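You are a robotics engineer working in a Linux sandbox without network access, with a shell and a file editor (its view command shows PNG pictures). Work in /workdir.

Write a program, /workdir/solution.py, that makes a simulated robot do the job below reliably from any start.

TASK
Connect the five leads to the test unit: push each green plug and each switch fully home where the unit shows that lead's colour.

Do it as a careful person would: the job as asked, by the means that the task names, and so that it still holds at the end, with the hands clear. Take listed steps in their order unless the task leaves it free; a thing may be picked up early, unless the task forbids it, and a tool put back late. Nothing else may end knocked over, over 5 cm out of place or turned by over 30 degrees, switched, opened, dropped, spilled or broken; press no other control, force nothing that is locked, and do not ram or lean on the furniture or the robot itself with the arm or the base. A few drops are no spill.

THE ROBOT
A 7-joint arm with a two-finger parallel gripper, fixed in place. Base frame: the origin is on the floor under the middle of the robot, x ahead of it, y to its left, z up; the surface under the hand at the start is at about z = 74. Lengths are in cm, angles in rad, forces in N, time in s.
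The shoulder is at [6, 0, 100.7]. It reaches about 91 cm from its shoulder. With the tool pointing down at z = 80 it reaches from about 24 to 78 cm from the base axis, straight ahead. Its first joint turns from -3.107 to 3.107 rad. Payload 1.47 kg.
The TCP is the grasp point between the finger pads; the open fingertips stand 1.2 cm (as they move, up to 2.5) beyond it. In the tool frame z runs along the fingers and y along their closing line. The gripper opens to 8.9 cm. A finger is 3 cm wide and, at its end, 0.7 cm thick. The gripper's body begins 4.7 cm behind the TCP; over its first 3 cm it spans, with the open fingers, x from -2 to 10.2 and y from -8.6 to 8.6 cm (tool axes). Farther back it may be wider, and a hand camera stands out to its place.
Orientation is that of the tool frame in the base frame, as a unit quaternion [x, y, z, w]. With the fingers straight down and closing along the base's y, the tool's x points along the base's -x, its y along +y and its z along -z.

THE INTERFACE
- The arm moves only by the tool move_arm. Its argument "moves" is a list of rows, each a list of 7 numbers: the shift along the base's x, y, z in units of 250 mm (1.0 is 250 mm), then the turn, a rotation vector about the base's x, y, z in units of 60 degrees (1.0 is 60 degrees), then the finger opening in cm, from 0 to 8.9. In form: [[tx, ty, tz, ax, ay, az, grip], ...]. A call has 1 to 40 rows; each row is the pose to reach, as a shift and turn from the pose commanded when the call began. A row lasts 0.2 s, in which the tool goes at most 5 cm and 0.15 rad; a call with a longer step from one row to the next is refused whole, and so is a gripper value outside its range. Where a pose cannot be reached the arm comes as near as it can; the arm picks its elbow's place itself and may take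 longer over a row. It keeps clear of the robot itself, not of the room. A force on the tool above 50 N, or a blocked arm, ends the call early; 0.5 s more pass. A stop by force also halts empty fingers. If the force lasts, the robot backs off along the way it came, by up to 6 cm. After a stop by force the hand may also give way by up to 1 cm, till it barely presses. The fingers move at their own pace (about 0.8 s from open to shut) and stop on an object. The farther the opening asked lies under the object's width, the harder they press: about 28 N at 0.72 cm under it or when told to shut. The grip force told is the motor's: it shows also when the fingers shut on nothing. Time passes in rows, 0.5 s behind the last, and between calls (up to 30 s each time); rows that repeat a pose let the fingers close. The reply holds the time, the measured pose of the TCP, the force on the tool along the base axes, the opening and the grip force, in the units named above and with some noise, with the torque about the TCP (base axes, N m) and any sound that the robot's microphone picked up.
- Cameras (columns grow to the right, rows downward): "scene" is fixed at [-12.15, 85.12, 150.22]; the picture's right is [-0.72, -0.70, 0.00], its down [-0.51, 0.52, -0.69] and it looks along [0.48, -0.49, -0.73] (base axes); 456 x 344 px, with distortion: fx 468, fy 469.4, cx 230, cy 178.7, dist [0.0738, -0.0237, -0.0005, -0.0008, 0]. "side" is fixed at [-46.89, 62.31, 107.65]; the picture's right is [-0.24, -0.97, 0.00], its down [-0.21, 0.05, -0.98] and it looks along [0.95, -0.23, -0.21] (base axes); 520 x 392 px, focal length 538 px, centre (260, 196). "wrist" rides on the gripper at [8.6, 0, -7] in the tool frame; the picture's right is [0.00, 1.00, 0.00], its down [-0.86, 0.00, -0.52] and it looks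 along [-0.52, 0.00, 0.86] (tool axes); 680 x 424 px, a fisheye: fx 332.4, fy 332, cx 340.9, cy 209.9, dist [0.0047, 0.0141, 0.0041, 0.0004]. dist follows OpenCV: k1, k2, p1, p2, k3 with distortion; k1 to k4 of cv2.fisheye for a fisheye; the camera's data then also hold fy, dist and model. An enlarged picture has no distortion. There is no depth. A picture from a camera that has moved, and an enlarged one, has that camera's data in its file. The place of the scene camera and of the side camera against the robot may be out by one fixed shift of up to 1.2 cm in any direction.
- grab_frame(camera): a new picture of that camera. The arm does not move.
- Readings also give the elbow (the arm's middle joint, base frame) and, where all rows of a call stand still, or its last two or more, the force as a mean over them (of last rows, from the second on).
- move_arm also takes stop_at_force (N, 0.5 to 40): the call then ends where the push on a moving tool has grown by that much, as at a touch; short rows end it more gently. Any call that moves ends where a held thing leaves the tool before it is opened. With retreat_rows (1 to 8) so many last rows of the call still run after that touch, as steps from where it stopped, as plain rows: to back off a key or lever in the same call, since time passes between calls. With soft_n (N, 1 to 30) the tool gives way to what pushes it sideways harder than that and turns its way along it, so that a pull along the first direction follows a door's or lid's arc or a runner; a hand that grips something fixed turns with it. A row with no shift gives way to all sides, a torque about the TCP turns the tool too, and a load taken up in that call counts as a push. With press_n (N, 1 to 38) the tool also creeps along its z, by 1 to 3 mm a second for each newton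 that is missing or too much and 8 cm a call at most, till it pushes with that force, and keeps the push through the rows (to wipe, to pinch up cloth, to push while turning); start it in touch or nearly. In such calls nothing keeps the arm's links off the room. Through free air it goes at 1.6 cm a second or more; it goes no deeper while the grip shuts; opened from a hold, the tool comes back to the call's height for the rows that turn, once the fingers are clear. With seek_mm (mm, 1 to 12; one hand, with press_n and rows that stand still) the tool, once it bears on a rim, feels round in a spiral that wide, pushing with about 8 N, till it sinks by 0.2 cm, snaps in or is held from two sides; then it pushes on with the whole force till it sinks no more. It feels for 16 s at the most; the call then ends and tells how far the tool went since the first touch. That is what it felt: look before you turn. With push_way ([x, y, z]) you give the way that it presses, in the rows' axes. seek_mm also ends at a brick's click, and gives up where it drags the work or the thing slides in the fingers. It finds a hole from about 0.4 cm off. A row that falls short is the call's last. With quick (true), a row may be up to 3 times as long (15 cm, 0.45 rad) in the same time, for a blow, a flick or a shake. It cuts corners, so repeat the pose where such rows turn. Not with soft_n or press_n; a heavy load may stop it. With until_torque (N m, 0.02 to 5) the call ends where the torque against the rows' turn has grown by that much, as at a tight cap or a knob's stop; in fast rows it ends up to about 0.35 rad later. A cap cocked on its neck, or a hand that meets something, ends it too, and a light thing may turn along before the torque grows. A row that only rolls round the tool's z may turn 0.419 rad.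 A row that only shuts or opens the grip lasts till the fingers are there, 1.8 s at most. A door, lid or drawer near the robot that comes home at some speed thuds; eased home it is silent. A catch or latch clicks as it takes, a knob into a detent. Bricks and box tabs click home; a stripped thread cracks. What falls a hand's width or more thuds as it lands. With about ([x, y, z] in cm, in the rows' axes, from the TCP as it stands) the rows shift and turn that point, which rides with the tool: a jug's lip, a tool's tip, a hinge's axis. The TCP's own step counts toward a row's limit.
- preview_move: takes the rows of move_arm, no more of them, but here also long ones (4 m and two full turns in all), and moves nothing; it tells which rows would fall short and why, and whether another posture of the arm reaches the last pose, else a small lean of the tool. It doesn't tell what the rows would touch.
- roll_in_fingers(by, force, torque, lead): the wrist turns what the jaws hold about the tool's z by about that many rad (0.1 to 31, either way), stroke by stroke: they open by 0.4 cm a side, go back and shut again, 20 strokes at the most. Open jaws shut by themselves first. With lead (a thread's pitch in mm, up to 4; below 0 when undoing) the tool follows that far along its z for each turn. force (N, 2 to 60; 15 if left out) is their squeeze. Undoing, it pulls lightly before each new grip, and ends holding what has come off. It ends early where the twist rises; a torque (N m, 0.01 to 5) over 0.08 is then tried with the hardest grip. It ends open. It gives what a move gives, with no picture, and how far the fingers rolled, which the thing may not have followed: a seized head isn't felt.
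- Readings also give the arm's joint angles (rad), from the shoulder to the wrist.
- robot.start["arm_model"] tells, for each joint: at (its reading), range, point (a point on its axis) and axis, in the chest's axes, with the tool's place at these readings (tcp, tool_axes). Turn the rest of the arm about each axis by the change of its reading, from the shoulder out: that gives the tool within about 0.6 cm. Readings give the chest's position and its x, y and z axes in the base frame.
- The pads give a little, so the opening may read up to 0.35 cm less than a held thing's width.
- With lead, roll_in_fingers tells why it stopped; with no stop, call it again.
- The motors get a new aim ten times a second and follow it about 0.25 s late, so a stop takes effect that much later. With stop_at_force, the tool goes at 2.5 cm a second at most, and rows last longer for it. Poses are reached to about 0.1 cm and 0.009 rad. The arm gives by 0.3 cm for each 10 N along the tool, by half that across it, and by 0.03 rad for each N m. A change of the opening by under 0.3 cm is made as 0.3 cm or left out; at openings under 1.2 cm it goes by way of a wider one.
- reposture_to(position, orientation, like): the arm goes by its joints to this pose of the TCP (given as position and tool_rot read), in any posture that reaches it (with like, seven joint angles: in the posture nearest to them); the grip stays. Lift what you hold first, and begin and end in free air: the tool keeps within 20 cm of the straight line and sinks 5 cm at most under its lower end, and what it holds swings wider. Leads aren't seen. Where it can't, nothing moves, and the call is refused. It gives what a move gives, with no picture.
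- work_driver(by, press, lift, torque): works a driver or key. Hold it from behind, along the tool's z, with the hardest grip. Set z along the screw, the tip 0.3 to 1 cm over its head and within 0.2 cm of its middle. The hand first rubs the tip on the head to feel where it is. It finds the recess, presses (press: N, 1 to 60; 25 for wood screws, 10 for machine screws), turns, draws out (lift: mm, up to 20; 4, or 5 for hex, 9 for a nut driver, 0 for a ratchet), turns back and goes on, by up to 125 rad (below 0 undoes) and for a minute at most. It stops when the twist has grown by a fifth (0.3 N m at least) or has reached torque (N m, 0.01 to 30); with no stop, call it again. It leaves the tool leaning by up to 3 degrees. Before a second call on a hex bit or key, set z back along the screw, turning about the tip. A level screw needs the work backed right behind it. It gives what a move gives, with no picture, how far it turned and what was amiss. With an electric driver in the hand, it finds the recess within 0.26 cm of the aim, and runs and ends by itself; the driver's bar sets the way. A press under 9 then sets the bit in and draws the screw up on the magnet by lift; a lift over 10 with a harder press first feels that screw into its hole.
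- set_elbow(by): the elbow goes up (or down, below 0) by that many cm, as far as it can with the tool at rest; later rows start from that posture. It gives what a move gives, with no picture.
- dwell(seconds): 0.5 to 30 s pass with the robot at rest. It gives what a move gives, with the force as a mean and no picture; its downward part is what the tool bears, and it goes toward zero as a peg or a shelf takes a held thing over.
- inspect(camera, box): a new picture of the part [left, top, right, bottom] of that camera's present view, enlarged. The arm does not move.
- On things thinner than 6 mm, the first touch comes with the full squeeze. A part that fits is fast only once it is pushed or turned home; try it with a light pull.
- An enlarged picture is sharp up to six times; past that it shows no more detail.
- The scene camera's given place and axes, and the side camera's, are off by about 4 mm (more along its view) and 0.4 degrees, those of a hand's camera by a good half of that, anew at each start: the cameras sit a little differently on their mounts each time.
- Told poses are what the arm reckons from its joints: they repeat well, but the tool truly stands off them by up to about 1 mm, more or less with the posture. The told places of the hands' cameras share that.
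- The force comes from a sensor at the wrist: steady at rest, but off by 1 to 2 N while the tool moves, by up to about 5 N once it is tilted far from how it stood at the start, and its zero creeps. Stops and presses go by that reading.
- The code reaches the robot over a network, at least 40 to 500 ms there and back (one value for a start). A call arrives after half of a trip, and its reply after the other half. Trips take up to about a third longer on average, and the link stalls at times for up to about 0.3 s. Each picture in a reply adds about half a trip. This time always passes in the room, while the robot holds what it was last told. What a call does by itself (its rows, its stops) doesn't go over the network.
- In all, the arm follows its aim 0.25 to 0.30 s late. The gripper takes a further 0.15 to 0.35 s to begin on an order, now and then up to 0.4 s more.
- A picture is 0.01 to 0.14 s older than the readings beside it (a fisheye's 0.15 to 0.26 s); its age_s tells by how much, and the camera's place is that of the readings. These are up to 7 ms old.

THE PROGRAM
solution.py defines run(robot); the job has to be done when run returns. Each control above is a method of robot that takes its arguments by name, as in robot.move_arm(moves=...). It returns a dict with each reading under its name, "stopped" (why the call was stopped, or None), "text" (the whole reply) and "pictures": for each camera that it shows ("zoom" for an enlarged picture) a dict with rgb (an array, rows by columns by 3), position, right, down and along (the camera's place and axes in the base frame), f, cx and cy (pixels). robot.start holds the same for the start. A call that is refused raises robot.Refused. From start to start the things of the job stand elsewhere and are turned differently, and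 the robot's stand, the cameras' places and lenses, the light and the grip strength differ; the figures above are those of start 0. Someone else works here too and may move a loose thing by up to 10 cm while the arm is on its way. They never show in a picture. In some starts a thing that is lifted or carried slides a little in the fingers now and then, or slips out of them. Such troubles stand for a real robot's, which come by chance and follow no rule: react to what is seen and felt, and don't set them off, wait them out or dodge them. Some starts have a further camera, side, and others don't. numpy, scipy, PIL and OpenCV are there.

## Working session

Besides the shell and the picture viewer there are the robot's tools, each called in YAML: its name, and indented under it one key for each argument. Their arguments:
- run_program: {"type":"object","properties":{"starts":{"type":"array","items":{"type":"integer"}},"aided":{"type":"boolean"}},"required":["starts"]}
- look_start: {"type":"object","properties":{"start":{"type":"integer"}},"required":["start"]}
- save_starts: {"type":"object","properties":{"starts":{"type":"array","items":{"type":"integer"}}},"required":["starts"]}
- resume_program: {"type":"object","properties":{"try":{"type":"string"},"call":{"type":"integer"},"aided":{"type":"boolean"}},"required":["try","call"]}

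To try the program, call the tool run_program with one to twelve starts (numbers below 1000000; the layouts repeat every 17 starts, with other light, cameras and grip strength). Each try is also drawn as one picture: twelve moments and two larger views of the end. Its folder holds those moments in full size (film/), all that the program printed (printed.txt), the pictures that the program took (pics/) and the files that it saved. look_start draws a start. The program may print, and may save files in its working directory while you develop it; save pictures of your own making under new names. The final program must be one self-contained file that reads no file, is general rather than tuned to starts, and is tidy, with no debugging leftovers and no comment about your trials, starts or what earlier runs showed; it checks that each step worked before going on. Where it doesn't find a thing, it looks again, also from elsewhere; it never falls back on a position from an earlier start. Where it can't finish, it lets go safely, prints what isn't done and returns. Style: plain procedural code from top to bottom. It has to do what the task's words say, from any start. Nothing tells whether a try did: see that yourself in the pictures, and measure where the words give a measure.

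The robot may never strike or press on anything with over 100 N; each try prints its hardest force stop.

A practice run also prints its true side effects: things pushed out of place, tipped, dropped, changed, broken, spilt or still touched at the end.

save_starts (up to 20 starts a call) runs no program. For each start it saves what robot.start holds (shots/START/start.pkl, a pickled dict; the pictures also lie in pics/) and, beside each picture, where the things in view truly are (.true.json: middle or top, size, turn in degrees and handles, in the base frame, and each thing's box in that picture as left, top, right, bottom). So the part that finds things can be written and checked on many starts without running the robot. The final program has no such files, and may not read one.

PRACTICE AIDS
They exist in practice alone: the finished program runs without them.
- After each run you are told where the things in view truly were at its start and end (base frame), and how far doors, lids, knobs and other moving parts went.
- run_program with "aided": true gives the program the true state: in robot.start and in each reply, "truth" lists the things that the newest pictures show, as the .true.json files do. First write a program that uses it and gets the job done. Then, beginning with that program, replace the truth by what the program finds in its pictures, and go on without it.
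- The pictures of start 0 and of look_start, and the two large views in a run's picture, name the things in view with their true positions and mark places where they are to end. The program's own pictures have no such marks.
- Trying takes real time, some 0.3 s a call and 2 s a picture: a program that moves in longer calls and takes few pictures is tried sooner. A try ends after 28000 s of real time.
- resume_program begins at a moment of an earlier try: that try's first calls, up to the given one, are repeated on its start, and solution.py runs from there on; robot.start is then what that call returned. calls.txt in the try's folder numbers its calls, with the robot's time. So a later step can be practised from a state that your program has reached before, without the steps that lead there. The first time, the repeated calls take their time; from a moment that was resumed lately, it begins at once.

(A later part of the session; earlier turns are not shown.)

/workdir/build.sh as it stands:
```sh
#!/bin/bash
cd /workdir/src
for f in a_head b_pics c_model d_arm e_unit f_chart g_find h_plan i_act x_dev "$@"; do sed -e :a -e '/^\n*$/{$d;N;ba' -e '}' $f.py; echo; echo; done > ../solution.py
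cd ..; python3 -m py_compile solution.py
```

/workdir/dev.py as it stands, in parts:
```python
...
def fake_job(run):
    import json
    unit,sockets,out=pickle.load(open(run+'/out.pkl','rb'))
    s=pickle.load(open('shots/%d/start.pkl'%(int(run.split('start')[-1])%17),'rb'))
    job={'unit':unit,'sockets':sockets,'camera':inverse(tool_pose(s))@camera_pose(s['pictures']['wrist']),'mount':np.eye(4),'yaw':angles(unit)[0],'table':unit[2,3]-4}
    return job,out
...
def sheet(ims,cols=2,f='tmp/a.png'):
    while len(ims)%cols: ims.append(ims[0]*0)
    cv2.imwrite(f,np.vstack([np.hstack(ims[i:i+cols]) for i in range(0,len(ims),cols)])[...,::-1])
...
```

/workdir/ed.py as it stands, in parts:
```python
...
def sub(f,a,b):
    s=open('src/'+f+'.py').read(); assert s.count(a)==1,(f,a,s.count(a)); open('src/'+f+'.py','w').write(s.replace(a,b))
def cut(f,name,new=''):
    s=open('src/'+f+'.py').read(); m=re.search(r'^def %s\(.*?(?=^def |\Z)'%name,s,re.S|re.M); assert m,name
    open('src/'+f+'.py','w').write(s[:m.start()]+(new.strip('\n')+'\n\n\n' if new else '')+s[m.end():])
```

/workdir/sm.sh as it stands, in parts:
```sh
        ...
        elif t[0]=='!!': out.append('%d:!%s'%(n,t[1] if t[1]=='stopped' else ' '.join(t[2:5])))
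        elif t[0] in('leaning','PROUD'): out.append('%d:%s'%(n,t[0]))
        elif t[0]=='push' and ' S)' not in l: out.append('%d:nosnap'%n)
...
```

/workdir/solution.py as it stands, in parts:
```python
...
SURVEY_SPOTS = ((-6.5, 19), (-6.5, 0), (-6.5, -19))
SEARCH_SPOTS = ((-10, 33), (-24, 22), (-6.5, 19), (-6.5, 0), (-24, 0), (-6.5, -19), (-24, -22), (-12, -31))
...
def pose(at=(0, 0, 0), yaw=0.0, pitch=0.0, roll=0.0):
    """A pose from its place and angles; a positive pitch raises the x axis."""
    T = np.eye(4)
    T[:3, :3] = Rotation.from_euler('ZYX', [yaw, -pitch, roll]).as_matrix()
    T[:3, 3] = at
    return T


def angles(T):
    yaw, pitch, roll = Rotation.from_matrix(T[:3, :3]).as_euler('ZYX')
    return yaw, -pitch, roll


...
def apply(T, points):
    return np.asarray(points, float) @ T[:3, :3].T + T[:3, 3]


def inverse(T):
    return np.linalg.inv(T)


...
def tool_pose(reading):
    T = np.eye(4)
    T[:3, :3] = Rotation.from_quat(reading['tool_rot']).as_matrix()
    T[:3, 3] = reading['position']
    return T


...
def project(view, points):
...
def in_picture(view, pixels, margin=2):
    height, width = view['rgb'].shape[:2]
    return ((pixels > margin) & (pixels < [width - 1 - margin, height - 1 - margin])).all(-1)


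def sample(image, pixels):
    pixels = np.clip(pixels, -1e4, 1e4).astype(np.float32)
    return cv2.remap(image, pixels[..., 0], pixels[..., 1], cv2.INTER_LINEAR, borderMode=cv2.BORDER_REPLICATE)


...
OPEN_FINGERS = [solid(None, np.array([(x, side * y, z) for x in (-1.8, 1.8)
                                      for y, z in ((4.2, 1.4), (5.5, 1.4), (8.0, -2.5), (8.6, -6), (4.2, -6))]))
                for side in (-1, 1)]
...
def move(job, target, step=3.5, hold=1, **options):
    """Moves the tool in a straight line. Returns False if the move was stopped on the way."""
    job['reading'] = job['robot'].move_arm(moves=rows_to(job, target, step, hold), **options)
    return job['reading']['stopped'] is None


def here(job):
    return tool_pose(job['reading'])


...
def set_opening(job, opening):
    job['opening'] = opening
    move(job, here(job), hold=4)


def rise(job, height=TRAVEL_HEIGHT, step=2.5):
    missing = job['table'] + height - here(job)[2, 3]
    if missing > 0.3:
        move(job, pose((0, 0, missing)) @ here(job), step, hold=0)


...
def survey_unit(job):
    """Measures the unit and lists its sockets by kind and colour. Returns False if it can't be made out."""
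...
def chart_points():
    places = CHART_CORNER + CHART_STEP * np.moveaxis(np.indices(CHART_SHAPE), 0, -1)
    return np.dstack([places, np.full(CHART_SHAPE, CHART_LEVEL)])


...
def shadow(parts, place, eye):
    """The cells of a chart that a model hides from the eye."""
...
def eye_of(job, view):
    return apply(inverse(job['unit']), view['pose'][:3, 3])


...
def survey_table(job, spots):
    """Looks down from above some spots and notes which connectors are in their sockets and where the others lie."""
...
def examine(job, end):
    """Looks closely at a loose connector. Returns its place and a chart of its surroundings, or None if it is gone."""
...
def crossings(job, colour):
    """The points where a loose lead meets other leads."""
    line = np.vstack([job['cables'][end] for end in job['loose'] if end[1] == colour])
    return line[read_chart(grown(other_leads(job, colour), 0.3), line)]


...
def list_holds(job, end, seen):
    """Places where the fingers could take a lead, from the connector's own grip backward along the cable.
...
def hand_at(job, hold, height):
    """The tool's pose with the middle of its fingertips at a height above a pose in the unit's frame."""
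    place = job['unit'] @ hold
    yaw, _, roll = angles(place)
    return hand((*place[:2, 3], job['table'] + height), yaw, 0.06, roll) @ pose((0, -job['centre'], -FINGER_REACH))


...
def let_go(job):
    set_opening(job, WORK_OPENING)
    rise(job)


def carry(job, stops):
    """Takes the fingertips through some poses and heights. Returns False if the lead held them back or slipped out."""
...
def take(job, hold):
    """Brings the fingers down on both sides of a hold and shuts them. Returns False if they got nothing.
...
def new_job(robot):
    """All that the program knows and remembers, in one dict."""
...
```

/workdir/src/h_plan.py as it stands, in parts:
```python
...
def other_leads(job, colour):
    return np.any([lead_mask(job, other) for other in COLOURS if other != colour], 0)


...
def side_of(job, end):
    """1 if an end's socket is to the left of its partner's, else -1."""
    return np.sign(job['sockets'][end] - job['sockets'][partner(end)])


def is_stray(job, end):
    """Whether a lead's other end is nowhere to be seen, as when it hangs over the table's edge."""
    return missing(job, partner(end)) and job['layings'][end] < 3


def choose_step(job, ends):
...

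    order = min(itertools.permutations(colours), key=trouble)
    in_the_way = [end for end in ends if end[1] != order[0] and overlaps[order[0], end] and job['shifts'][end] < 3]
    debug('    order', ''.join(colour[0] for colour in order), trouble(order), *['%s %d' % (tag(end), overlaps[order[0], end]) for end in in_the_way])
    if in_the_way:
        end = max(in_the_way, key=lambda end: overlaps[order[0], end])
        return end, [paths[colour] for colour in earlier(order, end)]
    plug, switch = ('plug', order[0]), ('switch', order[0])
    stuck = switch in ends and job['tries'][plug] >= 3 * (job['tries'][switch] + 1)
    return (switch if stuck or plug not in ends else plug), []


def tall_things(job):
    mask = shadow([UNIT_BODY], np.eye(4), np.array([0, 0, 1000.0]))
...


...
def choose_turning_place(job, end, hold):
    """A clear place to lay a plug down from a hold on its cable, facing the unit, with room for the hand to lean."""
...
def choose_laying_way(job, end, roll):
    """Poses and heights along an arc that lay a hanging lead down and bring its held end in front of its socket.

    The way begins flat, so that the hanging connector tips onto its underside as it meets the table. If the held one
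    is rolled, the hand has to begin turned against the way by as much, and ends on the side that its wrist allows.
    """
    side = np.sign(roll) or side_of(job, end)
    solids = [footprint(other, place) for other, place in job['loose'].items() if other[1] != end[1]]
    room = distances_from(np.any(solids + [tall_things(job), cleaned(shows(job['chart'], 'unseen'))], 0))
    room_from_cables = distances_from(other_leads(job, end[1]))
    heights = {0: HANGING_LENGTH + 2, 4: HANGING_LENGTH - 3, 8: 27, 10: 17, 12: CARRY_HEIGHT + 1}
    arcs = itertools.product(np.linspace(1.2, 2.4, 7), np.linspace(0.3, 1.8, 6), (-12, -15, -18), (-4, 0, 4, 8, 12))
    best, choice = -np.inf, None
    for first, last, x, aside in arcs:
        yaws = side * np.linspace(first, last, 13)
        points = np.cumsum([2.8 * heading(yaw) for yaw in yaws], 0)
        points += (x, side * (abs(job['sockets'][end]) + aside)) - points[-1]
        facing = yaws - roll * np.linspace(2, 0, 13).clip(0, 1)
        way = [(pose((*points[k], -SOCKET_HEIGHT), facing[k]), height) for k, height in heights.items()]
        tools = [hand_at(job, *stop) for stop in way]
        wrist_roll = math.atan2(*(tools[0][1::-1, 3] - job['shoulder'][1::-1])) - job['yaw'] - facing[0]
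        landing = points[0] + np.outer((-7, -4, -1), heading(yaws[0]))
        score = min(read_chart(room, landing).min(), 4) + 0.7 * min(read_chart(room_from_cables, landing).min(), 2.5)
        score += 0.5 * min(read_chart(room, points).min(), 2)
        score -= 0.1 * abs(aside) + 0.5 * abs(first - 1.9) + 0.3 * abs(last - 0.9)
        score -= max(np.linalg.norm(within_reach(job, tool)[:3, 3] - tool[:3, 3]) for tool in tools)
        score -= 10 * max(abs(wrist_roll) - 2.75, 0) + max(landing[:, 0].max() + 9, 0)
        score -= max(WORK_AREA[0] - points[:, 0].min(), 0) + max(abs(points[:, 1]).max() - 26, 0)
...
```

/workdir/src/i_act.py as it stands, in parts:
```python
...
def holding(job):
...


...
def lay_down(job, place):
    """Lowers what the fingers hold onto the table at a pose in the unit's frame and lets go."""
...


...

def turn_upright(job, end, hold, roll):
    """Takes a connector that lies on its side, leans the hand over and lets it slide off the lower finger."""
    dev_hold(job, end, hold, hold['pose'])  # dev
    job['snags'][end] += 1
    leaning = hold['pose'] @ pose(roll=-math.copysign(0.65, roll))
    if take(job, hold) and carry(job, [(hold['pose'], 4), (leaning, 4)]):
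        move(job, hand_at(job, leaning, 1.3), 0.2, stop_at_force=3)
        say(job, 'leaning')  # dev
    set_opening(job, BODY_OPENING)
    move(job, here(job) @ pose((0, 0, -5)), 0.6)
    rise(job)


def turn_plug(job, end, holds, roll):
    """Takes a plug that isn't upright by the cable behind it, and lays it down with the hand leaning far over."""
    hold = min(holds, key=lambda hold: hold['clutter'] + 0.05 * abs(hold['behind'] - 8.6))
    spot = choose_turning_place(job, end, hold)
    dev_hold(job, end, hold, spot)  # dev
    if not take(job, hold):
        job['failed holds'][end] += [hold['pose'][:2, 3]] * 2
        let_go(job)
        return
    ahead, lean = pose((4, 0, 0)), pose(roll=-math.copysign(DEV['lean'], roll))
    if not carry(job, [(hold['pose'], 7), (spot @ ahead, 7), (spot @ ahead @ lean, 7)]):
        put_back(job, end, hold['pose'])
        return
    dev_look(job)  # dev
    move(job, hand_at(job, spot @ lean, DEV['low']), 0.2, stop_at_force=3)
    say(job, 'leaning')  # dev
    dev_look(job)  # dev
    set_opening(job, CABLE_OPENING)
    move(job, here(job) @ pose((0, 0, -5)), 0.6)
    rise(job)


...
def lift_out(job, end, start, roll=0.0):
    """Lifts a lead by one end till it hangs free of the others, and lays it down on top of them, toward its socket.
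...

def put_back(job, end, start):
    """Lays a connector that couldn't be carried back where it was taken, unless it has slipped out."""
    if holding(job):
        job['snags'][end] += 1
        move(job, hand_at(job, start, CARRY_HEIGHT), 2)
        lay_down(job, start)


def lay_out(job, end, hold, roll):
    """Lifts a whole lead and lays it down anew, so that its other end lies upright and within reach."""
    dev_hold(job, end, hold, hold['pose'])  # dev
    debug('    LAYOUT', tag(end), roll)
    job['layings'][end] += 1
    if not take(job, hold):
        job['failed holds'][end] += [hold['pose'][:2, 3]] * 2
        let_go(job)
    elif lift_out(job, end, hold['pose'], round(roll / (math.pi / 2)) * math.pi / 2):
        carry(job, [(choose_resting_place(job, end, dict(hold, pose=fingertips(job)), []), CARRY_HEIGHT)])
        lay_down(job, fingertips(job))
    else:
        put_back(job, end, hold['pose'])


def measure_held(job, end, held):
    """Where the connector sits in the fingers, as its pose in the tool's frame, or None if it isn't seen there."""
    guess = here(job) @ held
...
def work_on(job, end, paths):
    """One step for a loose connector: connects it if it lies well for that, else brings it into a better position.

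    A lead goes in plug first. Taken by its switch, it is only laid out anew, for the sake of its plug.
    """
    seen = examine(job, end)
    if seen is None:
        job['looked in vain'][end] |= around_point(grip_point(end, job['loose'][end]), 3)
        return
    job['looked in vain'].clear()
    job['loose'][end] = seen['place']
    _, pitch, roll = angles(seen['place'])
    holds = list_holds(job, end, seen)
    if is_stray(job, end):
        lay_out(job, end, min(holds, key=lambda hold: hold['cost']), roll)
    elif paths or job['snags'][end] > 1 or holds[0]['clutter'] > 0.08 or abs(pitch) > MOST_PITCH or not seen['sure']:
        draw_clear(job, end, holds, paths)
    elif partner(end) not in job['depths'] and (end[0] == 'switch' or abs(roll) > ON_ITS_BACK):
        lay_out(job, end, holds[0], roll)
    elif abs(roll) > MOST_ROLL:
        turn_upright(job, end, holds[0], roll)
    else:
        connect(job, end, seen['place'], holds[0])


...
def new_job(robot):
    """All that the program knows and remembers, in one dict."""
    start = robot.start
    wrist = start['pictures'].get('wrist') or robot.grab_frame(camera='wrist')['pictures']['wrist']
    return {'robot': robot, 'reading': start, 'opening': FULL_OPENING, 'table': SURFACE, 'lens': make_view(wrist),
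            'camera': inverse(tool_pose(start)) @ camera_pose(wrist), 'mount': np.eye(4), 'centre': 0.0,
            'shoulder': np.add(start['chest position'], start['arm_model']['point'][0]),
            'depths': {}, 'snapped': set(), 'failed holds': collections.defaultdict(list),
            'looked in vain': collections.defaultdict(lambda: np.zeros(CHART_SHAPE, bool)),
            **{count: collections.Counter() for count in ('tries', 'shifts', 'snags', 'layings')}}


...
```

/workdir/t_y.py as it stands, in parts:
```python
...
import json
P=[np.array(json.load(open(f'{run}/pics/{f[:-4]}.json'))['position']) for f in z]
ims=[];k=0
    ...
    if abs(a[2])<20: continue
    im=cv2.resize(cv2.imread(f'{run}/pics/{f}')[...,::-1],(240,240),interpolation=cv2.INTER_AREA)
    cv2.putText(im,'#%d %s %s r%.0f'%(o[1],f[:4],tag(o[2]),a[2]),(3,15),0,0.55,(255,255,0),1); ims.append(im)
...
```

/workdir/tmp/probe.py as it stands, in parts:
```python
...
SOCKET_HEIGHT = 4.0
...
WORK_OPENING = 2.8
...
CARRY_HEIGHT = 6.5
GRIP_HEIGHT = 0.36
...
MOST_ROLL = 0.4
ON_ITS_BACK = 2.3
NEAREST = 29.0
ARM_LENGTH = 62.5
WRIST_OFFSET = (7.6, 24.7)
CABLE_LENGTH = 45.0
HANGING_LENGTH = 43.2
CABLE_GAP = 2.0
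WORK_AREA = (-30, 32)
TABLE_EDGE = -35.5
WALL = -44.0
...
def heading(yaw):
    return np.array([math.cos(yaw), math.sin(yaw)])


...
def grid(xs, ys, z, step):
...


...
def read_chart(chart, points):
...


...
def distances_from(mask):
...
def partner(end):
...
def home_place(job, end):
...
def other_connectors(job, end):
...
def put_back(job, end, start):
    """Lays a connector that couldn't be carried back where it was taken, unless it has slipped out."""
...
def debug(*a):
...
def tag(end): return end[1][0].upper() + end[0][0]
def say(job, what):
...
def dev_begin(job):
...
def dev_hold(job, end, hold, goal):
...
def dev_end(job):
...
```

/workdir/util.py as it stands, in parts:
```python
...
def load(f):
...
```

View /workdir/tmp/a.png

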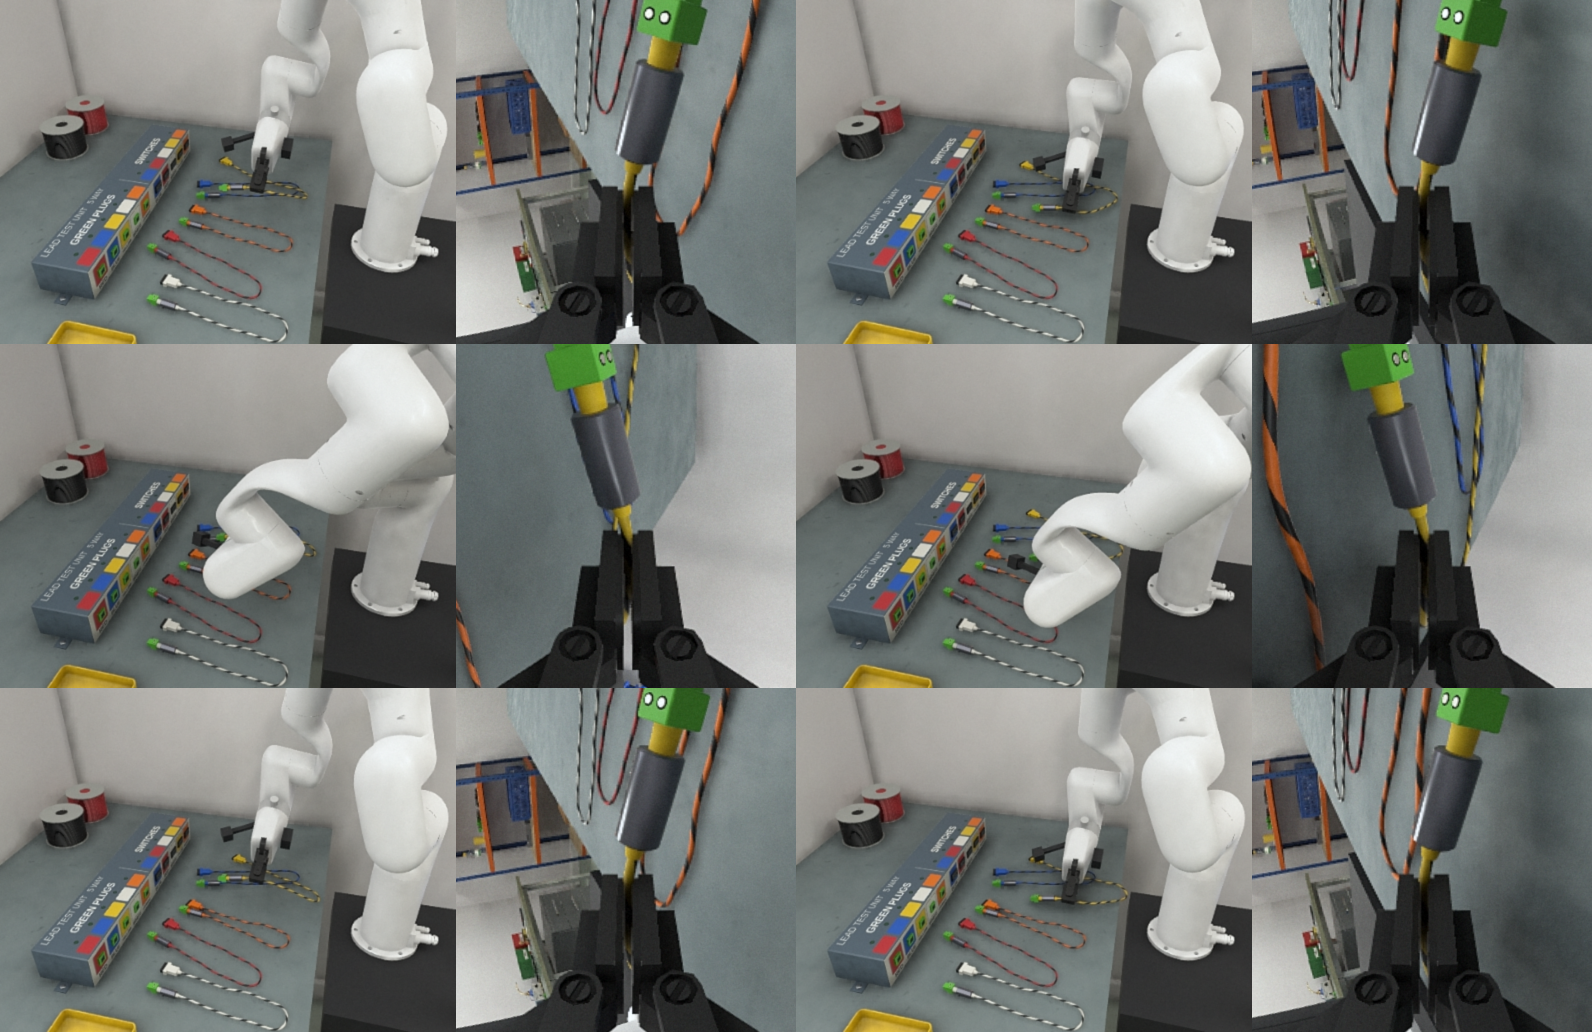

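```bash
cd /workdir && cat > tmp/probe_tail.py <<'E'


def lean_drop(job, end, holds, angle, low, behind, away=5):
    hold = min(holds, key=lambda hold: hold['clutter'] + 0.2 * abs(hold['behind'] - behind))
    spot = choose_turning_place(job, end, dict(hold, behind=hold['behind'])) @ pose((8.6 - hold['behind'], 0, 0))
    if not take(job, hold):
        let_go(job); debug('RES take failed'); return
    lean = pose(roll=angle)
    if not carry(job, [(hold['pose'], 7), (spot, 7), (spot @ lean, 7)]):
        put_back(job, end, hold['pose']); debug('RES carry failed'); return
    move(job, hand_at(job, spot @ lean, low), 0.3, stop_at_force=3)
    say(job, 'leaning')
    set_opening(job, hold['opening'])
    move(job, here(job) @ pose((0, 0, -away)), 0.6)
    rise(job)
    job['loose'][end] = spot @ pose((hold['behind'], 0, 0.7))


def run(robot):
    job = new_job(robot)
    dev_begin(job)
    survey_unit(job)
    survey_table(job, SURVEY_SPOTS)
    plugs = [e for e in job['loose'] if e[0] == 'plug' and not len(crossings(job, e[1]))]
    end = min(plugs, key=lambda e: job['loose'][e][1, 3])
    rng = np.random.default_rng(int(abs(job['unit'][0, 3]) * 1000))
    k, last = int(rng.integers(4)), None
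    for _ in range(30):
        seen = examine(job, end)
        if seen is None:
            survey_table(job, SEARCH_SPOTS)
            if end not in job['loose']: break
            continue
        job['loose'][end] = seen['place']
        roll = angles(seen['place'])[2]
        if last: debug('RES', *last, '->', round(math.degrees(roll)))
        holds = list_holds(job, end, seen)
        s = math.copysign(1, roll)
        if abs(roll) < 0.5:
            name, args = 'scramble', (rng.choice([-1.15, 1.15]), rng.uniform(2.5, 7), 3.6)
        else:
            k += 1
            name, args = [('cable', (-1.15 * s, 2.3, 8.6)), ('sleeve', (-1.15 * s, 2.3, 3.6)), ('head', (-1.1 * s, 2.1, 3.6)), ('reverse', (0.7 * s, 2.5, 3.6))][k % 4]
            if name == 'head':
                holds = [dict(holds[0], pose=holds[0]['pose'] @ pose((1.6, 0, 0)), behind=2.0, height=0.2)]
        last = (name, round(math.degrees(args[0])), round(float(args[1]), 1), 'from', round(math.degrees(roll)))
        lean_drop(job, end, holds, *args)
    dev_end(job)
E
./build.sh && cat tmp/probe_tail.py >> solution.py
```

```text
(no output)
```

run_program:
  starts: [6,12,10]
  aided: false

```text
start 6: the program ran to its end; ended at 1027 s after 544 calls; force stops 0; side effects: none; picture: runs/037_start6/film.png
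truly, at the start (base frame, cm): white test lead middle [31.7, 23.2, 74.3]; white lead plug middle [44.1, 24.2, 74.7], turned -97.0 degrees; white lead switch middle [44.5, 19.1, 74.5], turned -97.0 degrees; red test lead middle [37.2, 14.1, 74.3]; red lead plug middle [49.5, 12.4, 74.7], turned -110.0 degrees; red lead switch middle [48.8, 7.3, 74.5], turned -110.0 degrees; orange test lead middle [33.5, 1.9, 74.3]; orange lead plug middle [45.9, 2.5, 74.7], turned -99.0 degrees; orange lead switch middle [46.2, -2.6, 74.5], turned -99.0 degrees; blue test lead middle [34.4, -14.5, 74.3]; blue lead plug middle [45.3, -8.4, 74.7], turned -73.0 degrees; blue lead switch middle [47.8, -12.9, 74.5], turned -73.0 degrees; yellow test lead middle [34.7, -24.5, 74.3]; yellow lead plug middle [46.9, -21.6, 74.7], turned -89.0 degrees; yellow lead switch middle [48.0, -26.6, 74.5], turned -89.0 degrees
truly, at the end (base frame, cm): white test lead middle [31.7, 23.2, 74.3]; white lead plug middle [44.1, 24.2, 74.7], turned -97.0 degrees; white lead switch middle [44.5, 19.1, 74.5], turned -97.0 degrees; red test lead middle [37.2, 14.1, 74.3]; red lead plug middle [49.5, 12.4, 74.7], turned -110.0 degrees; red lead switch middle [48.8, 7.3, 74.5], turned -110.0 degrees; orange test lead middle [33.1, 0.7, 74.2]; orange lead plug middle [45.9, 2.5, 74.7], turned -99.0 degrees; orange lead switch middle [45.0, -6.4, 74.6], turned -109.0 degrees; blue test lead middle [34.5, -14.3, 74.3]; blue lead plug middle [45.9, -9.3, 74.7], turned -81.0 degrees; blue lead switch middle [47.8, -12.9, 74.5], turned -73.0 degrees; yellow test lead middle [28.1, -12.7, 74.4]; yellow lead plug middle [39.4, -4.9, 75.0], turned -81.0 degrees; yellow lead switch middle [41.0, -21.6, 74.5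], turned -116.0 degrees; yellow tray middle [51.5, 37.5, 75.2], turned -90.0 degrees

start 12: the program ran to its end; ended at 1093 s after 548 calls; force stops 0; side effects: none; picture: runs/037_start12/film.png
truly, at the start (base frame, cm): white test lead middle [29.5, 33.2, 74.3]; white lead plug middle [29.2, 45.6, 74.7], turned -12.0 degrees; white lead switch middle [34.3, 45.9, 74.5], turned -11.0 degrees; red test lead middle [30.9, 28.6, 74.4]; red lead plug middle [36.6, 39.9, 74.7], turned -38.0 degrees; red lead switch middle [41.0, 37.4, 74.5], turned -40.0 degrees; orange test lead middle [41.9, 25.2, 74.3]; orange lead plug middle [49.1, 35.4, 74.7], turned -47.0 degrees; orange lead switch middle [53.3, 32.5, 74.5], turned -47.0 degrees; blue test lead middle [51.4, 17.0, 74.3]; blue lead plug middle [55.8, 28.7, 74.7], turned -33.0 degrees; blue lead switch middle [60.6, 26.9, 74.5], turned -33.0 degrees; yellow test lead middle [57.7, 10.1, 74.3]; yellow lead plug middle [63.1, 21.3, 74.7], turned -37.0 degrees; yellow lead switch middle [67.7, 19.1, 74.5], turned -37.0 degrees
truly, at the end (base frame, cm): white test lead middle [29.5, 33.2, 74.3]; white lead plug middle [29.2, 45.6, 74.7], turned -12.0 degrees; white lead switch middle [34.3, 45.9, 74.5], turned -11.0 degrees; red test lead middle [30.9, 28.6, 74.4]; red lead plug middle [36.6, 39.9, 74.7], turned -38.0 degrees; red lead switch middle [41.0, 37.4, 74.5], turned -40.0 degrees; orange test lead middle [40.8, 25.3, 74.3]; orange lead plug middle [48.7, 35.1, 74.7], turned -58.0 degrees; orange lead switch middle [52.5, 31.5, 74.5], turned -44.0 degrees; blue test lead middle [51.5, 16.9, 74.3]; blue lead plug middle [55.7, 28.7, 74.7], turned -33.0 degrees;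 blue lead switch middle [60.6, 26.9, 74.5], turned -33.0 degrees; yellow test lead middle [45.9, 9.6, 74.3]; yellow lead plug middle [48.7, 22.6, 74.7], turned -30.0 degrees; yellow lead switch middle [59.3, 15.5, 74.5], turned -54.0 degrees; yellow tray middle [24.0, 62.9, 75.2], turned -45.0 degrees

start 10: the program ran to its end; ended at 1024 s after 550 calls; force stops 0; side effects: none; picture: runs/037_start10/film.png
truly, at the start (base frame, cm): white test lead middle [21.0, 37.9, 74.3]; white lead plug middle [27.9, 48.3, 74.7], turned -46.0 degrees; white lead switch middle [32.2, 45.4, 74.5], turned -45.0 degrees; red test lead middle [31.3, 43.0, 74.3]; red lead plug middle [38.2, 53.7, 74.7], turned -44.0 degrees; red lead switch middle [41.8, 50.9, 74.5], turned -44.0 degrees; orange test lead middle [34.9, 31.3, 74.3]; orange lead plug middle [40.9, 42.3, 74.7], turned -40.0 degrees; orange lead switch middle [45.4, 39.9, 74.5], turned -41.0 degrees; blue test lead middle [36.9, 39.9, 74.4]; blue lead plug middle [46.1, 48.4, 74.7], turned -56.0 degrees; blue lead switch middle [49.5, 44.6, 74.5], turned -60.0 degrees; yellow test lead middle [59.9, 17.3, 74.3]; yellow lead plug middle [63.5, 29.2, 74.7], turned -29.0 degrees; yellow lead switch middle [68.4, 27.7, 74.5], turned -29.0 degrees
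truly, at the end (base frame, cm): white test lead middle [21.0, 37.9, 74.3]; white lead plug middle [27.9, 48.3, 74.7], turned -46.0 degrees; white lead switch middle [32.2, 45.4, 74.5], turned -45.0 degrees; red test lead middle [31.3, 43.0, 74.3]; red lead plug middle [38.2, 53.7, 74.7], turned -44.0 degrees; red lead switch middle [41.8, 50.9, 74.5], turned -43.0 degrees; orange test lead middle [34.3, 31.9, 74.3]; orange lead plug middle [40.3, 42.7, 74.7], turned -50.0 degrees; orange lead switch middle [45.4, 39.9, 74.5], turned -41.0 degrees; blue test lead middle [36.5, 40.3, 74.4]; blue lead plug middle [46.1, 48.4, 74.7], turned -56.0 degrees; blue lead switch middle [49.1, 44.6, 74.5], turned -70.0 degrees; yellow test lead middle [41.5, 19.7, 74.3]; yellow lead plug middle [46.7, 32.1, 74.7], turned -36.0 degrees; yellow lead switch middle [55.6, 22.7, 74.5], turned -69.0 degrees; yellow tray middle [20.5, 73.5, 75.2], turned -45.0 degrees
```

```bash
cd /workdir && cp solution_030.txt solution.py; for d in runs/037*; do echo $d; grep RES $d/log.txt | cut -c5- | tr '\n' ';'; echo; done
```

```text
runs/037_start10
scramble -66 3.2 from 0 -> 0;scramble -66 3.2 from 0 -> 0;scramble 66 3.4 from 0 -> -1;scramble -66 3.2 from -1 -> 0;scramble 66 4.9 from 0 -> 0;scramble 66 4.2 from 0 -> 0;scramble 66 2.5 from 0 -> 0;scramble -66 2.5 from 0 -> 0;scramble -66 5.0 from 0 -> 0;scramble 66 6.9 from 0 -> 0;scramble 66 4.5 from 0 -> 0;scramble -66 6.1 from 0 -> 0;scramble -66 4.6 from 0 -> 0;scramble 66 5.7 from 0 -> 0;scramble -66 5.3 from 0 -> 0;scramble 66 4.4 from 0 -> 0;scramble -66 5.4 from 0 -> 0;scramble -66 5.1 from 0 -> 0;scramble 66 5.0 from 0 -> 0;scramble -66 3.5 from 0 -> 0;scramble 66 4.9 from 0 -> -1;scramble 66 6.0 from -1 -> 0;scramble 66 3.2 from 0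 -> 0;scramble -66 4.9 from 0 -> 0;scramble -66 3.7 from 0 -> 0;scramble -66 2.7 from 0 -> 0;scramble 66 3.0 from 0 -> 0;scramble 66 4.9 from 0 -> 0;scramble -66 5.5 from 0 -> 0;
runs/037_start12
scramble 66 3.3 from 0 -> 0;scramble 66 6.9 from 0 -> 0;scramble -66 4.7 from 0 -> 1;scramble -66 4.9 from 1 -> 0;scramble -66 6.9 from 0 -> 0;scramble 66 2.6 from 0 -> 1;scramble 66 4.1 from 1 -> 0;scramble 66 5.3 from 0 -> 17;scramble -66 2.8 from 17 -> 0;scramble -66 2.6 from 0 -> 0;scramble 66 3.9 from 0 -> 0;scramble -66 3.8 from 0 -> 0;scramble 66 4.9 from 0 -> 1;scramble -66 4.6 from 1 -> 0;scramble 66 4.3 from 0 -> 0;scramble -66 3.8 from 0 -> 0;scramble -66 6.7 from 0 -> 1;scramble 66 6.4 from 1 -> 1;scramble -66 4.3 from 1 -> 0;scramble -66 6.0 from 0 -> 0;scramble -66 6.1 from 0 -> 0;scramble 66 3.9 from 0 -> 0;scramble -66 3.6 from 0 -> 1;scramble 66 6.4 from 1 -> 1;scramble -66 5.1 from 1 -> 0;scramble -66 5.2 from 0 -> 0;scramble 66 5.8 from 0 -> 1;scramble 66 6.1 from 1 -> 9;scramble -66 2.7 from 9 -> 1;
runs/037_start6
scramble -66 6.9 from 0 -> -9;scramble 66 6.0 from -9 -> 0;scramble 66 6.6 from 0 -> 0;scramble -66 3.6 from 0 -> 0;scramble 66 6.2 from 0 -> 0;scramble -66 5.5 from 0 -> 0;scramble 66 5.0 from 0 -> 17;scramble 66 4.5 from 17 -> 17;scramble -66 6.1 from 17 -> 0;scramble -66 4.8 from 0 -> 0;scramble 66 4.0 from 0 -> 1;scramble 66 2.6 from 1 -> 0;scramble -66 6.2 from 0 -> 0;scramble 66 3.5 from 0 -> 0;scramble -66 3.4 from 0 -> 0;scramble 66 6.8 from 0 -> 1;scramble 66 6.8 from 1 -> 1;scramble 66 4.6 from 1 -> 1;scramble -66 3.0 from 1 -> 1;scramble -66 2.9 from 1 -> 0;scramble 66 4.8 from 0 -> 0;scramble 66 3.3 from 0 -> 2;scramble -66 3.2 from 2 -> 0;scramble 66 3.7 from 0 -> 1;scramble 66 5.5 from 1 -> 1;scramble 66 6.1 from 1 -> 0;scramble 66 6.6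 from 0 -> 0;scramble 66 2.6 from 0 -> 0;scramble -66 6.2 from 0 -> 0;
```

```bash
cd /workdir; cmp solution.py solution_030.txt && echo clean; cat > t_y2.py <<'E'
exec(open('dev.py').read())
run=sys.argv[1]; job,out=pickle.load(open(run+'/out.pkl','rb'))
import json
def lst(k): 
    z=sorted([f for f in os.listdir(run+'/pics') if k in f and f.endswith('png')],key=lambda f:int(f.split('_')[0]))
    return z,np.array([json.load(open(f'{run}/pics/{f[:-4]}.json'))['position'] for f in z])
z,P=lst('zoom'); w,W=lst('wrist')
def find(v,z,P,k):
    raw=v['pose']@inverse(job['mount'])
    while np.linalg.norm(P[k]-raw[:3,3])>0.05: k+=1
    return k
ims=[];tops=[];k=0;j=0
want=list(map(int,sys.argv[2].split(',')))
for o in out:
    if o[0]=='survey':
        vs=[]
        for v in o[2]:
            j=find(v,w,W,j); vs.append(dict(v,rgb=np.ascontiguousarray(cv2.imread(f'{run}/pics/{w[j]}')[...,::-1]))); j+=1
        if o[1] in want:
            T=np.array([sample(v['rgb'],project(v,apply(job['unit'],chart_points()))) for v in vs]); d=[]
            for v in vs:
                eye=eye_of(job,v); tool=inverse(job['unit'])@v['pose']@inverse(job['camera']@job['mount'])
                seen=in_picture(v,project(v,apply(job['unit'],chart_points())))&~shadow(OPEN_FINGERS,tool,eye)
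                d.append(np.linalg.norm(chart_points()-eye,axis=-1)+1000*~seen)
            im=np.take_along_axis(T,np.argmin(d,0)[None,...,None],0)[0][::-1,::-1][60:480,140:820].copy(); cv2.putText(im,'#%d'%o[1],(4,20),0,0.6,(255,255,0),2); tops.append(im)
    if o[0]=='close':
        k=find(o[4],z,P,k); f=z[k]; k+=1
        if o[2][0]=='switch' and o[2][1] in sys.argv[3:]:
            im=cv2.resize(cv2.imread(f'{run}/pics/{f}')[...,::-1][60:-200,130:-130],(226,226),interpolation=cv2.INTER_AREA)
            cv2.putText(im,'#%d %s r%.0f'%(o[1],tag(o[2]),np.degrees(angles(o[5])[2])),(3,15),0,0.55,(255,255,0),1); ims.append(im)
sheet(tops,2)
if ims:
    sheet(ims,6,'tmp/b.png'); a=cv2.imread('tmp/a.png'); b=cv2.imread('tmp/b.png'); cv2.imwrite('tmp/a.png',np.vstack([a[:,:b.shape[1]],b]))
E
python3 t_y2.py runs/032_start129 4,5,13,27 blue white
```

```text
clean
```

View /workdir/tmp/a.png

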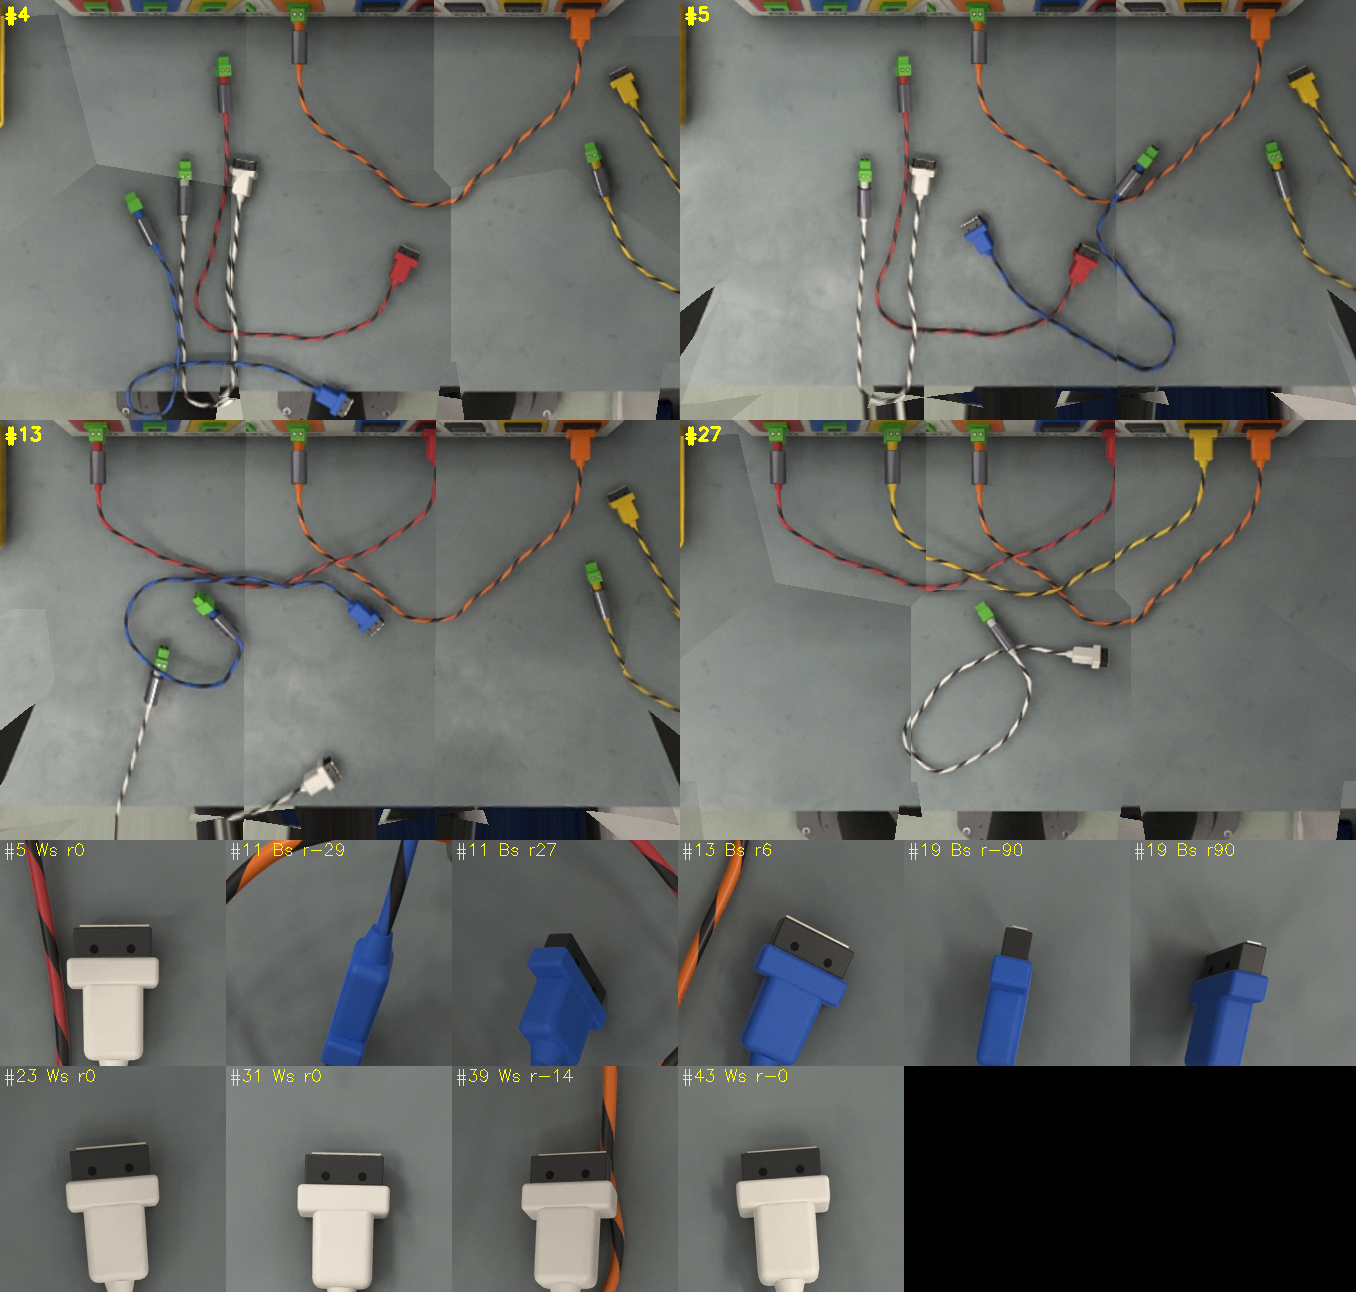

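```bash
cd /workdir && cat > fix9.py <<'E'
from ed import *
sub('a_head', "ON_ITS_BACK = 2.3\n", "ON_ITS_BACK = 2.3\nLEAN = 1.15\n")
sub('a_head', "HANGING_LENGTH = 43.2\n", "HANGING_LENGTH = 43.2\nHANGING_BEHIND = 5.5\n")
cut('i_act', 'turn_plug')
cut('i_act', 'turn_upright', '''
def put_back(job, end, start):
    """Lays a connector that couldn't be carried back where it was taken, unless it has slipped out."""
    if holding(job):
        job['snags'][end] += 1
        move(job, hand_at(job, start, CARRY_HEIGHT), 2)
        lay_down(job, start)


def set_down_upright(job, end, roll):
    """Lets go of the held connector at a clear place. Returns False if it couldn't be carried there.

    A rolled one slides off the hand, which leans far against the roll; the cable's twist turns it the rest of the way.
    """
    spot = choose_turning_place(job, end, roll)
    leaning = spot @ pose(roll=-np.sign(roll) * LEAN)
    debug('    SETDOWN', tag(end), roll, spot[:2, 3])
    if not carry(job, [(spot, CARRY_HEIGHT + 1), (leaning, CARRY_HEIGHT + 1)]):
        return False
    move(job, hand_at(job, leaning, 3.3 if roll else GRIP_HEIGHT), 0.3, stop_at_force=3)
    set_opening(job, WORK_OPENING)
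    move(job, here(job) @ pose((0, 0, -5)), 0.6)
    rise(job)
    return True
''')
s = open('src/i_act.py').read()
i = s.rindex('def put_back'); j = s.index('def lay_out')
open('src/i_act.py', 'w').write(s[:i] + s[j:])
cut('i_act', 'lay_out', '''
def set_right(job, end, hold, roll, whole_lead):
    """Takes a connector and sets it down upright, after laying the whole lead out anew if that is asked for.

    Which way round the cable of one on its back is twisted can't be seen, so both ways are tried in turn.
    """
    dev_hold(job, end, hold, hold['pose'])  # dev
    debug('    SETRIGHT', tag(end), roll, whole_lead)
    job['turns'][end] += 1
    if abs(roll) > ON_ITS_BACK:
        roll = math.pi * (-1) ** job['turns'][end]
    else:
        roll = math.copysign(math.pi / 2, roll) if abs(roll) > MOST_ROLL else 0.0
    if not take(job, hold):
        job['failed holds'][end] += [hold['pose'][:2, 3]] * 2
        let_go(job)
        return
    lifted = lift_out(job, end, hold['pose'], roll) if whole_lead else carry(job, [(hold['pose'], CARRY_HEIGHT + 1)])
    if not (lifted and set_down_upright(job, end, roll)):
        put_back(job, end, hold['pose'])
''')
sub('i_act', '''    if is_stray(job, end):
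        lay_out(job, end, min(holds, key=lambda hold: hold['cost']), roll)
''', '''    first_end = partner(end) not in job['depths']
    if is_stray(job, end):
        set_right(job, end, min(holds, key=lambda hold: hold['cost']), roll, whole_lead=True)
''')
sub('i_act', '''    elif partner(end) not in job['depths'] and (end[0] == 'switch' or abs(roll) > ON_ITS_BACK):
        lay_out(job, end, holds[0], roll)
    elif abs(roll) > MOST_ROLL:
        turn_upright(job, end, holds[0], roll)
''', '''    elif first_end and end[0] == 'switch':
        set_right(job, end, holds[0], roll, whole_lead=True)
    elif abs(roll) > MOST_ROLL:
        set_right(job, end, holds[0], roll, whole_lead=first_end and job['turns'][end] % 3 == 2)
''')
sub('i_act', "'layings')}}", "'turns')}}")
sub('h_plan', "job['layings'][end] < 3", "job['turns'][end] < 4")
sub('h_plan', "job['tries'][plug] >= 3 * (job['tries'][switch] + 1)", "job['tries'][plug] - job['turns'][plug] >= 3 * (job['tries'][switch] + 1)")
cut('h_plan', 'choose_turning_place', '''
def choose_turning_place(job, end, roll):
    """A clear place near the hand to set a connector down, facing the unit, with room to lean against its roll."""
    room = distances_from(tall_things(job) | other_connectors(job, end))
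    room_from_cables = distances_from(other_leads(job, end[1]))
    spots = grid((-25, -18), (WALL + (34 if roll < 0 else 20), 24), -SOCKET_HEIGHT, 1).reshape(-1, 3)
    bodies = spots[:, None] + np.outer((3.5, 1.5, 0, -2), (1, 0, 0))
    score = read_chart(room, bodies).min(1).clip(0, 6) + read_chart(room_from_cables, bodies).min(1).clip(0, 2)
    score -= 0.2 * np.linalg.norm((spots - apply(inverse(job['unit']), here(job)[:3, 3]))[:, :2], axis=1)
    if partner(end) in job['depths']:
        span = spots - (6, 0, 0) - apply(home_place(job, partner(end)), (-10, 0, 0))
        score -= 2 * (np.linalg.norm(span, axis=1) + 14 - CABLE_LENGTH).clip(0)
    return pose(spots[np.argmax(score)])
''')
sub('h_plan', '''    side = np.sign(roll) or side_of(job, end)
''', '''    side, reach = (np.sign(roll), 8) if roll else (side_of(job, end), abs(job['sockets'][end]))
''')
sub('h_plan', '''        points += (x, side * (abs(job['sockets'][end]) + aside)) - points[-1]
        facing = yaws - roll * np.linspace(2, 0, 13).clip(0, 1)
        way = [(pose((*points[k], -SOCKET_HEIGHT), facing[k]), height) for k, height in heights.items()]
''', '''        points += (x, side * (reach + aside)) - points[-1]
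        facing = yaws - roll * np.linspace(2, 0, 13).clip(0, 1)
        stops = points + HANGING_BEHIND * (heading(facing) - heading(yaws)).T
        way = [(pose((*stops[k], -SOCKET_HEIGHT), facing[k]), height) for k, height in heights.items()]
''')
sub('a_head', "np.array([math.cos(yaw), math.sin(yaw)])", "np.array([np.cos(yaw), np.sin(yaw)])")
E
python3 fix9.py && cat > src/y_slip.py <<'E'
import sys
true_carry = carry
SLIP = {'done': set(), 'rng': None}
def carry(job, stops):
    f = sys._getframe(1); names = [f.f_code.co_name, f.f_back.f_code.co_name]
    if SLIP['rng'] is None: SLIP['rng'] = np.random.default_rng(int(abs(job['unit'][0, 3]) * 1e4))
    rng = SLIP['rng']
    if 'bring_to_socket' in names and len(stops) > 3:
        end = f.f_locals['end']
        if end not in SLIP['done'] and rng.random() < (0.25 if end[0] == 'plug' else 0.5):
            SLIP['done'].add(end)
            k = int(rng.integers(2, len(stops) + 1))
            if not true_carry(job, stops[:k]): return False
            debug('    !! SLIP at', tag(end), 'h%.0f' % stops[k - 1][1])
            set_opening(job, 3.0); set_opening(job, 0.0)
            return False
    return true_carry(job, stops)
E
./build.sh y_slip && sed -i "s/elif t\[0\] in('leaning','PROUD')/elif t[0]=='SETRIGHT': out[-1]='%s%s'%('LAY' if t[3]=='True' else 'TURN',t[1])\n        elif t[0] in('leaning','PROUD')/" sm.sh && sed -i 's/\[:700\]/[:1500]/' sm.sh && echo ok
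```

```text
ok
```

resume_program:
  try: "030_start129"
  call: 191
  aided: false

```text
start 129: the program ran to its end; ended at 3317 s after 1229 calls; force stops 0; side effects: none; picture: runs/038_start129/film.png
truly, at the start (base frame, cm): white test lead middle [21.0, 37.9, 74.3]; white lead plug middle [27.9, 48.3, 74.7], turned -46.0 degrees; white lead switch middle [32.2, 45.4, 74.5], turned -45.0 degrees; red test lead middle [31.3, 43.0, 74.3]; red lead plug middle [38.2, 53.7, 74.7], turned -44.0 degrees; red lead switch middle [41.8, 50.9, 74.5], turned -44.0 degrees; orange test lead middle [34.9, 31.3, 74.3]; orange lead plug middle [40.9, 42.3, 74.7], turned -40.0 degrees; orange lead switch middle [45.4, 39.9, 74.5], turned -41.0 degrees; blue test lead middle [36.9, 39.9, 74.4]; blue lead plug middle [46.1, 48.4, 74.7], turned -56.0 degrees; blue lead switch middle [49.5, 44.6, 74.5], turned -60.0 degrees; yellow test lead middle [59.9, 17.3, 74.3]; yellow lead plug middle [63.5, 29.2, 74.7], turned -29.0 degrees; yellow lead switch middle [68.4, 27.7, 74.5], turned -29.0 degrees
truly, at the end (base frame, cm): white test lead middle [43.7, 38.5, 76.0]; white lead plug middle [43.4, 54.0, 78.0], turned -45.0 degrees; white lead switch middle [59.7, 39.2, 78.0], turned -45.0 degrees; red test lead middle [38.1, 47.2, 75.9]; red lead plug middle [32.8, 64.6, 78.0], turned -44.0 degrees; red lead switch middle [56.2, 42.7, 78.0], turned -45.0 degrees; orange test lead middle [49.6, 33.9, 75.7]; orange lead plug middle [46.9, 50.4, 78.0], turned -45.0 degrees; orange lead switch middle [66.8, 32.1, 78.0], turned -45.0 degrees; blue test lead middle [19.8, 32.6, 74.4]; blue lead plug middle [23.0, 51.1, 74.7], turned -29.0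 degrees; blue lead switch middle [34.1, 24.1, 75.2], turned -83.0 degrees; yellow test lead middle [45.2, 40.1, 76.1]; yellow lead plug middle [39.9, 57.5, 78.0], turned -44.0 degrees; yellow lead switch middle [63.2, 35.7, 78.0], turned -45.0 degrees; yellow tray middle [20.5, 73.5, 75.2], turned -45.0 degrees
Not pushed home: the blue lead's plug, the blue lead's switch
```

```bash
cd /workdir; ./sm.sh 038
```

```text
038 129 [41] 1:lost(BpBs) 2:lost(Bs) 2:(Bp s0.91 p-3 r90) 2:(Bp s0.86 p-4 r168) LAYBp 3:(Bp s0.99 p0 r180) 3:(Bp s0.89 p0 r179) dBp Wp 4:!at Wp h47 4:!heard: thud 5:lost(Wp) Rp 6:!at Rp h47 6:!heard: thud 7:lost(Rs) 8:lost(Rs) 8:(Rp s0.8 p-0 r95) 8:(Rp s0.94 p-1 r71) LAYRp Yp 10:lost(Bp) Ys 11:!at Ys h14 Ys Rp Rs 15:(Bp s0.95 p0 r180) 15:(Bp s0.93 p0 r-180) TURNBp 16:(Bp s0.95 p0 r179) 16:(Bp s0.91 p0 r180) dBp 16:!stopped 17:lost(Bp) dWp 19:lost(Bp) Wp 21:lost(Bp) Ws 22:!at Ws h28 Ws 24:(Bp s0.99 p0 r180) 24:(Bp s0.98 p0 r180) dBp 25:(Bp s0.98 p0 r180) 25:(Bp s0.97 p-0 r-180) LAYBp 25:!stopped 26:(Bp s0.98 p0 r180) 26:(Bp s0.97 p-0 r-180) TURNBp 27:(Bp s1.0 p-0 r180) 27:(Bp s0.96 p0 r-180) TURNBp 27:!stopped 28:(Bp s0.99 p-0 r180) 28:(Bp s0.99 p0 r-180) dBp dBs 30:(Bp s0.99 p1 r180) 30:(Bp s0.95 p0 r180) LAYBp 31:(Bp s0.99 p0 r-180) 31:(Bp s0.8 p0 r180) TURNBp 31:!stopped LAYBs 33:(Bs s1.0 p3 r-89) 33:(Bs s0.99 p-0 r-88) LAYBs 33:!stopped LAYBs LAYBs LAYBs 37:(Bs s0.96 p-21 r18) dBs 38:(Bs s0.9 p-24 r8) dBs 39:(Bs s0.89 p-24 r5) dBs 40:(Bs s0.91 p-24 r-0) dBs
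```

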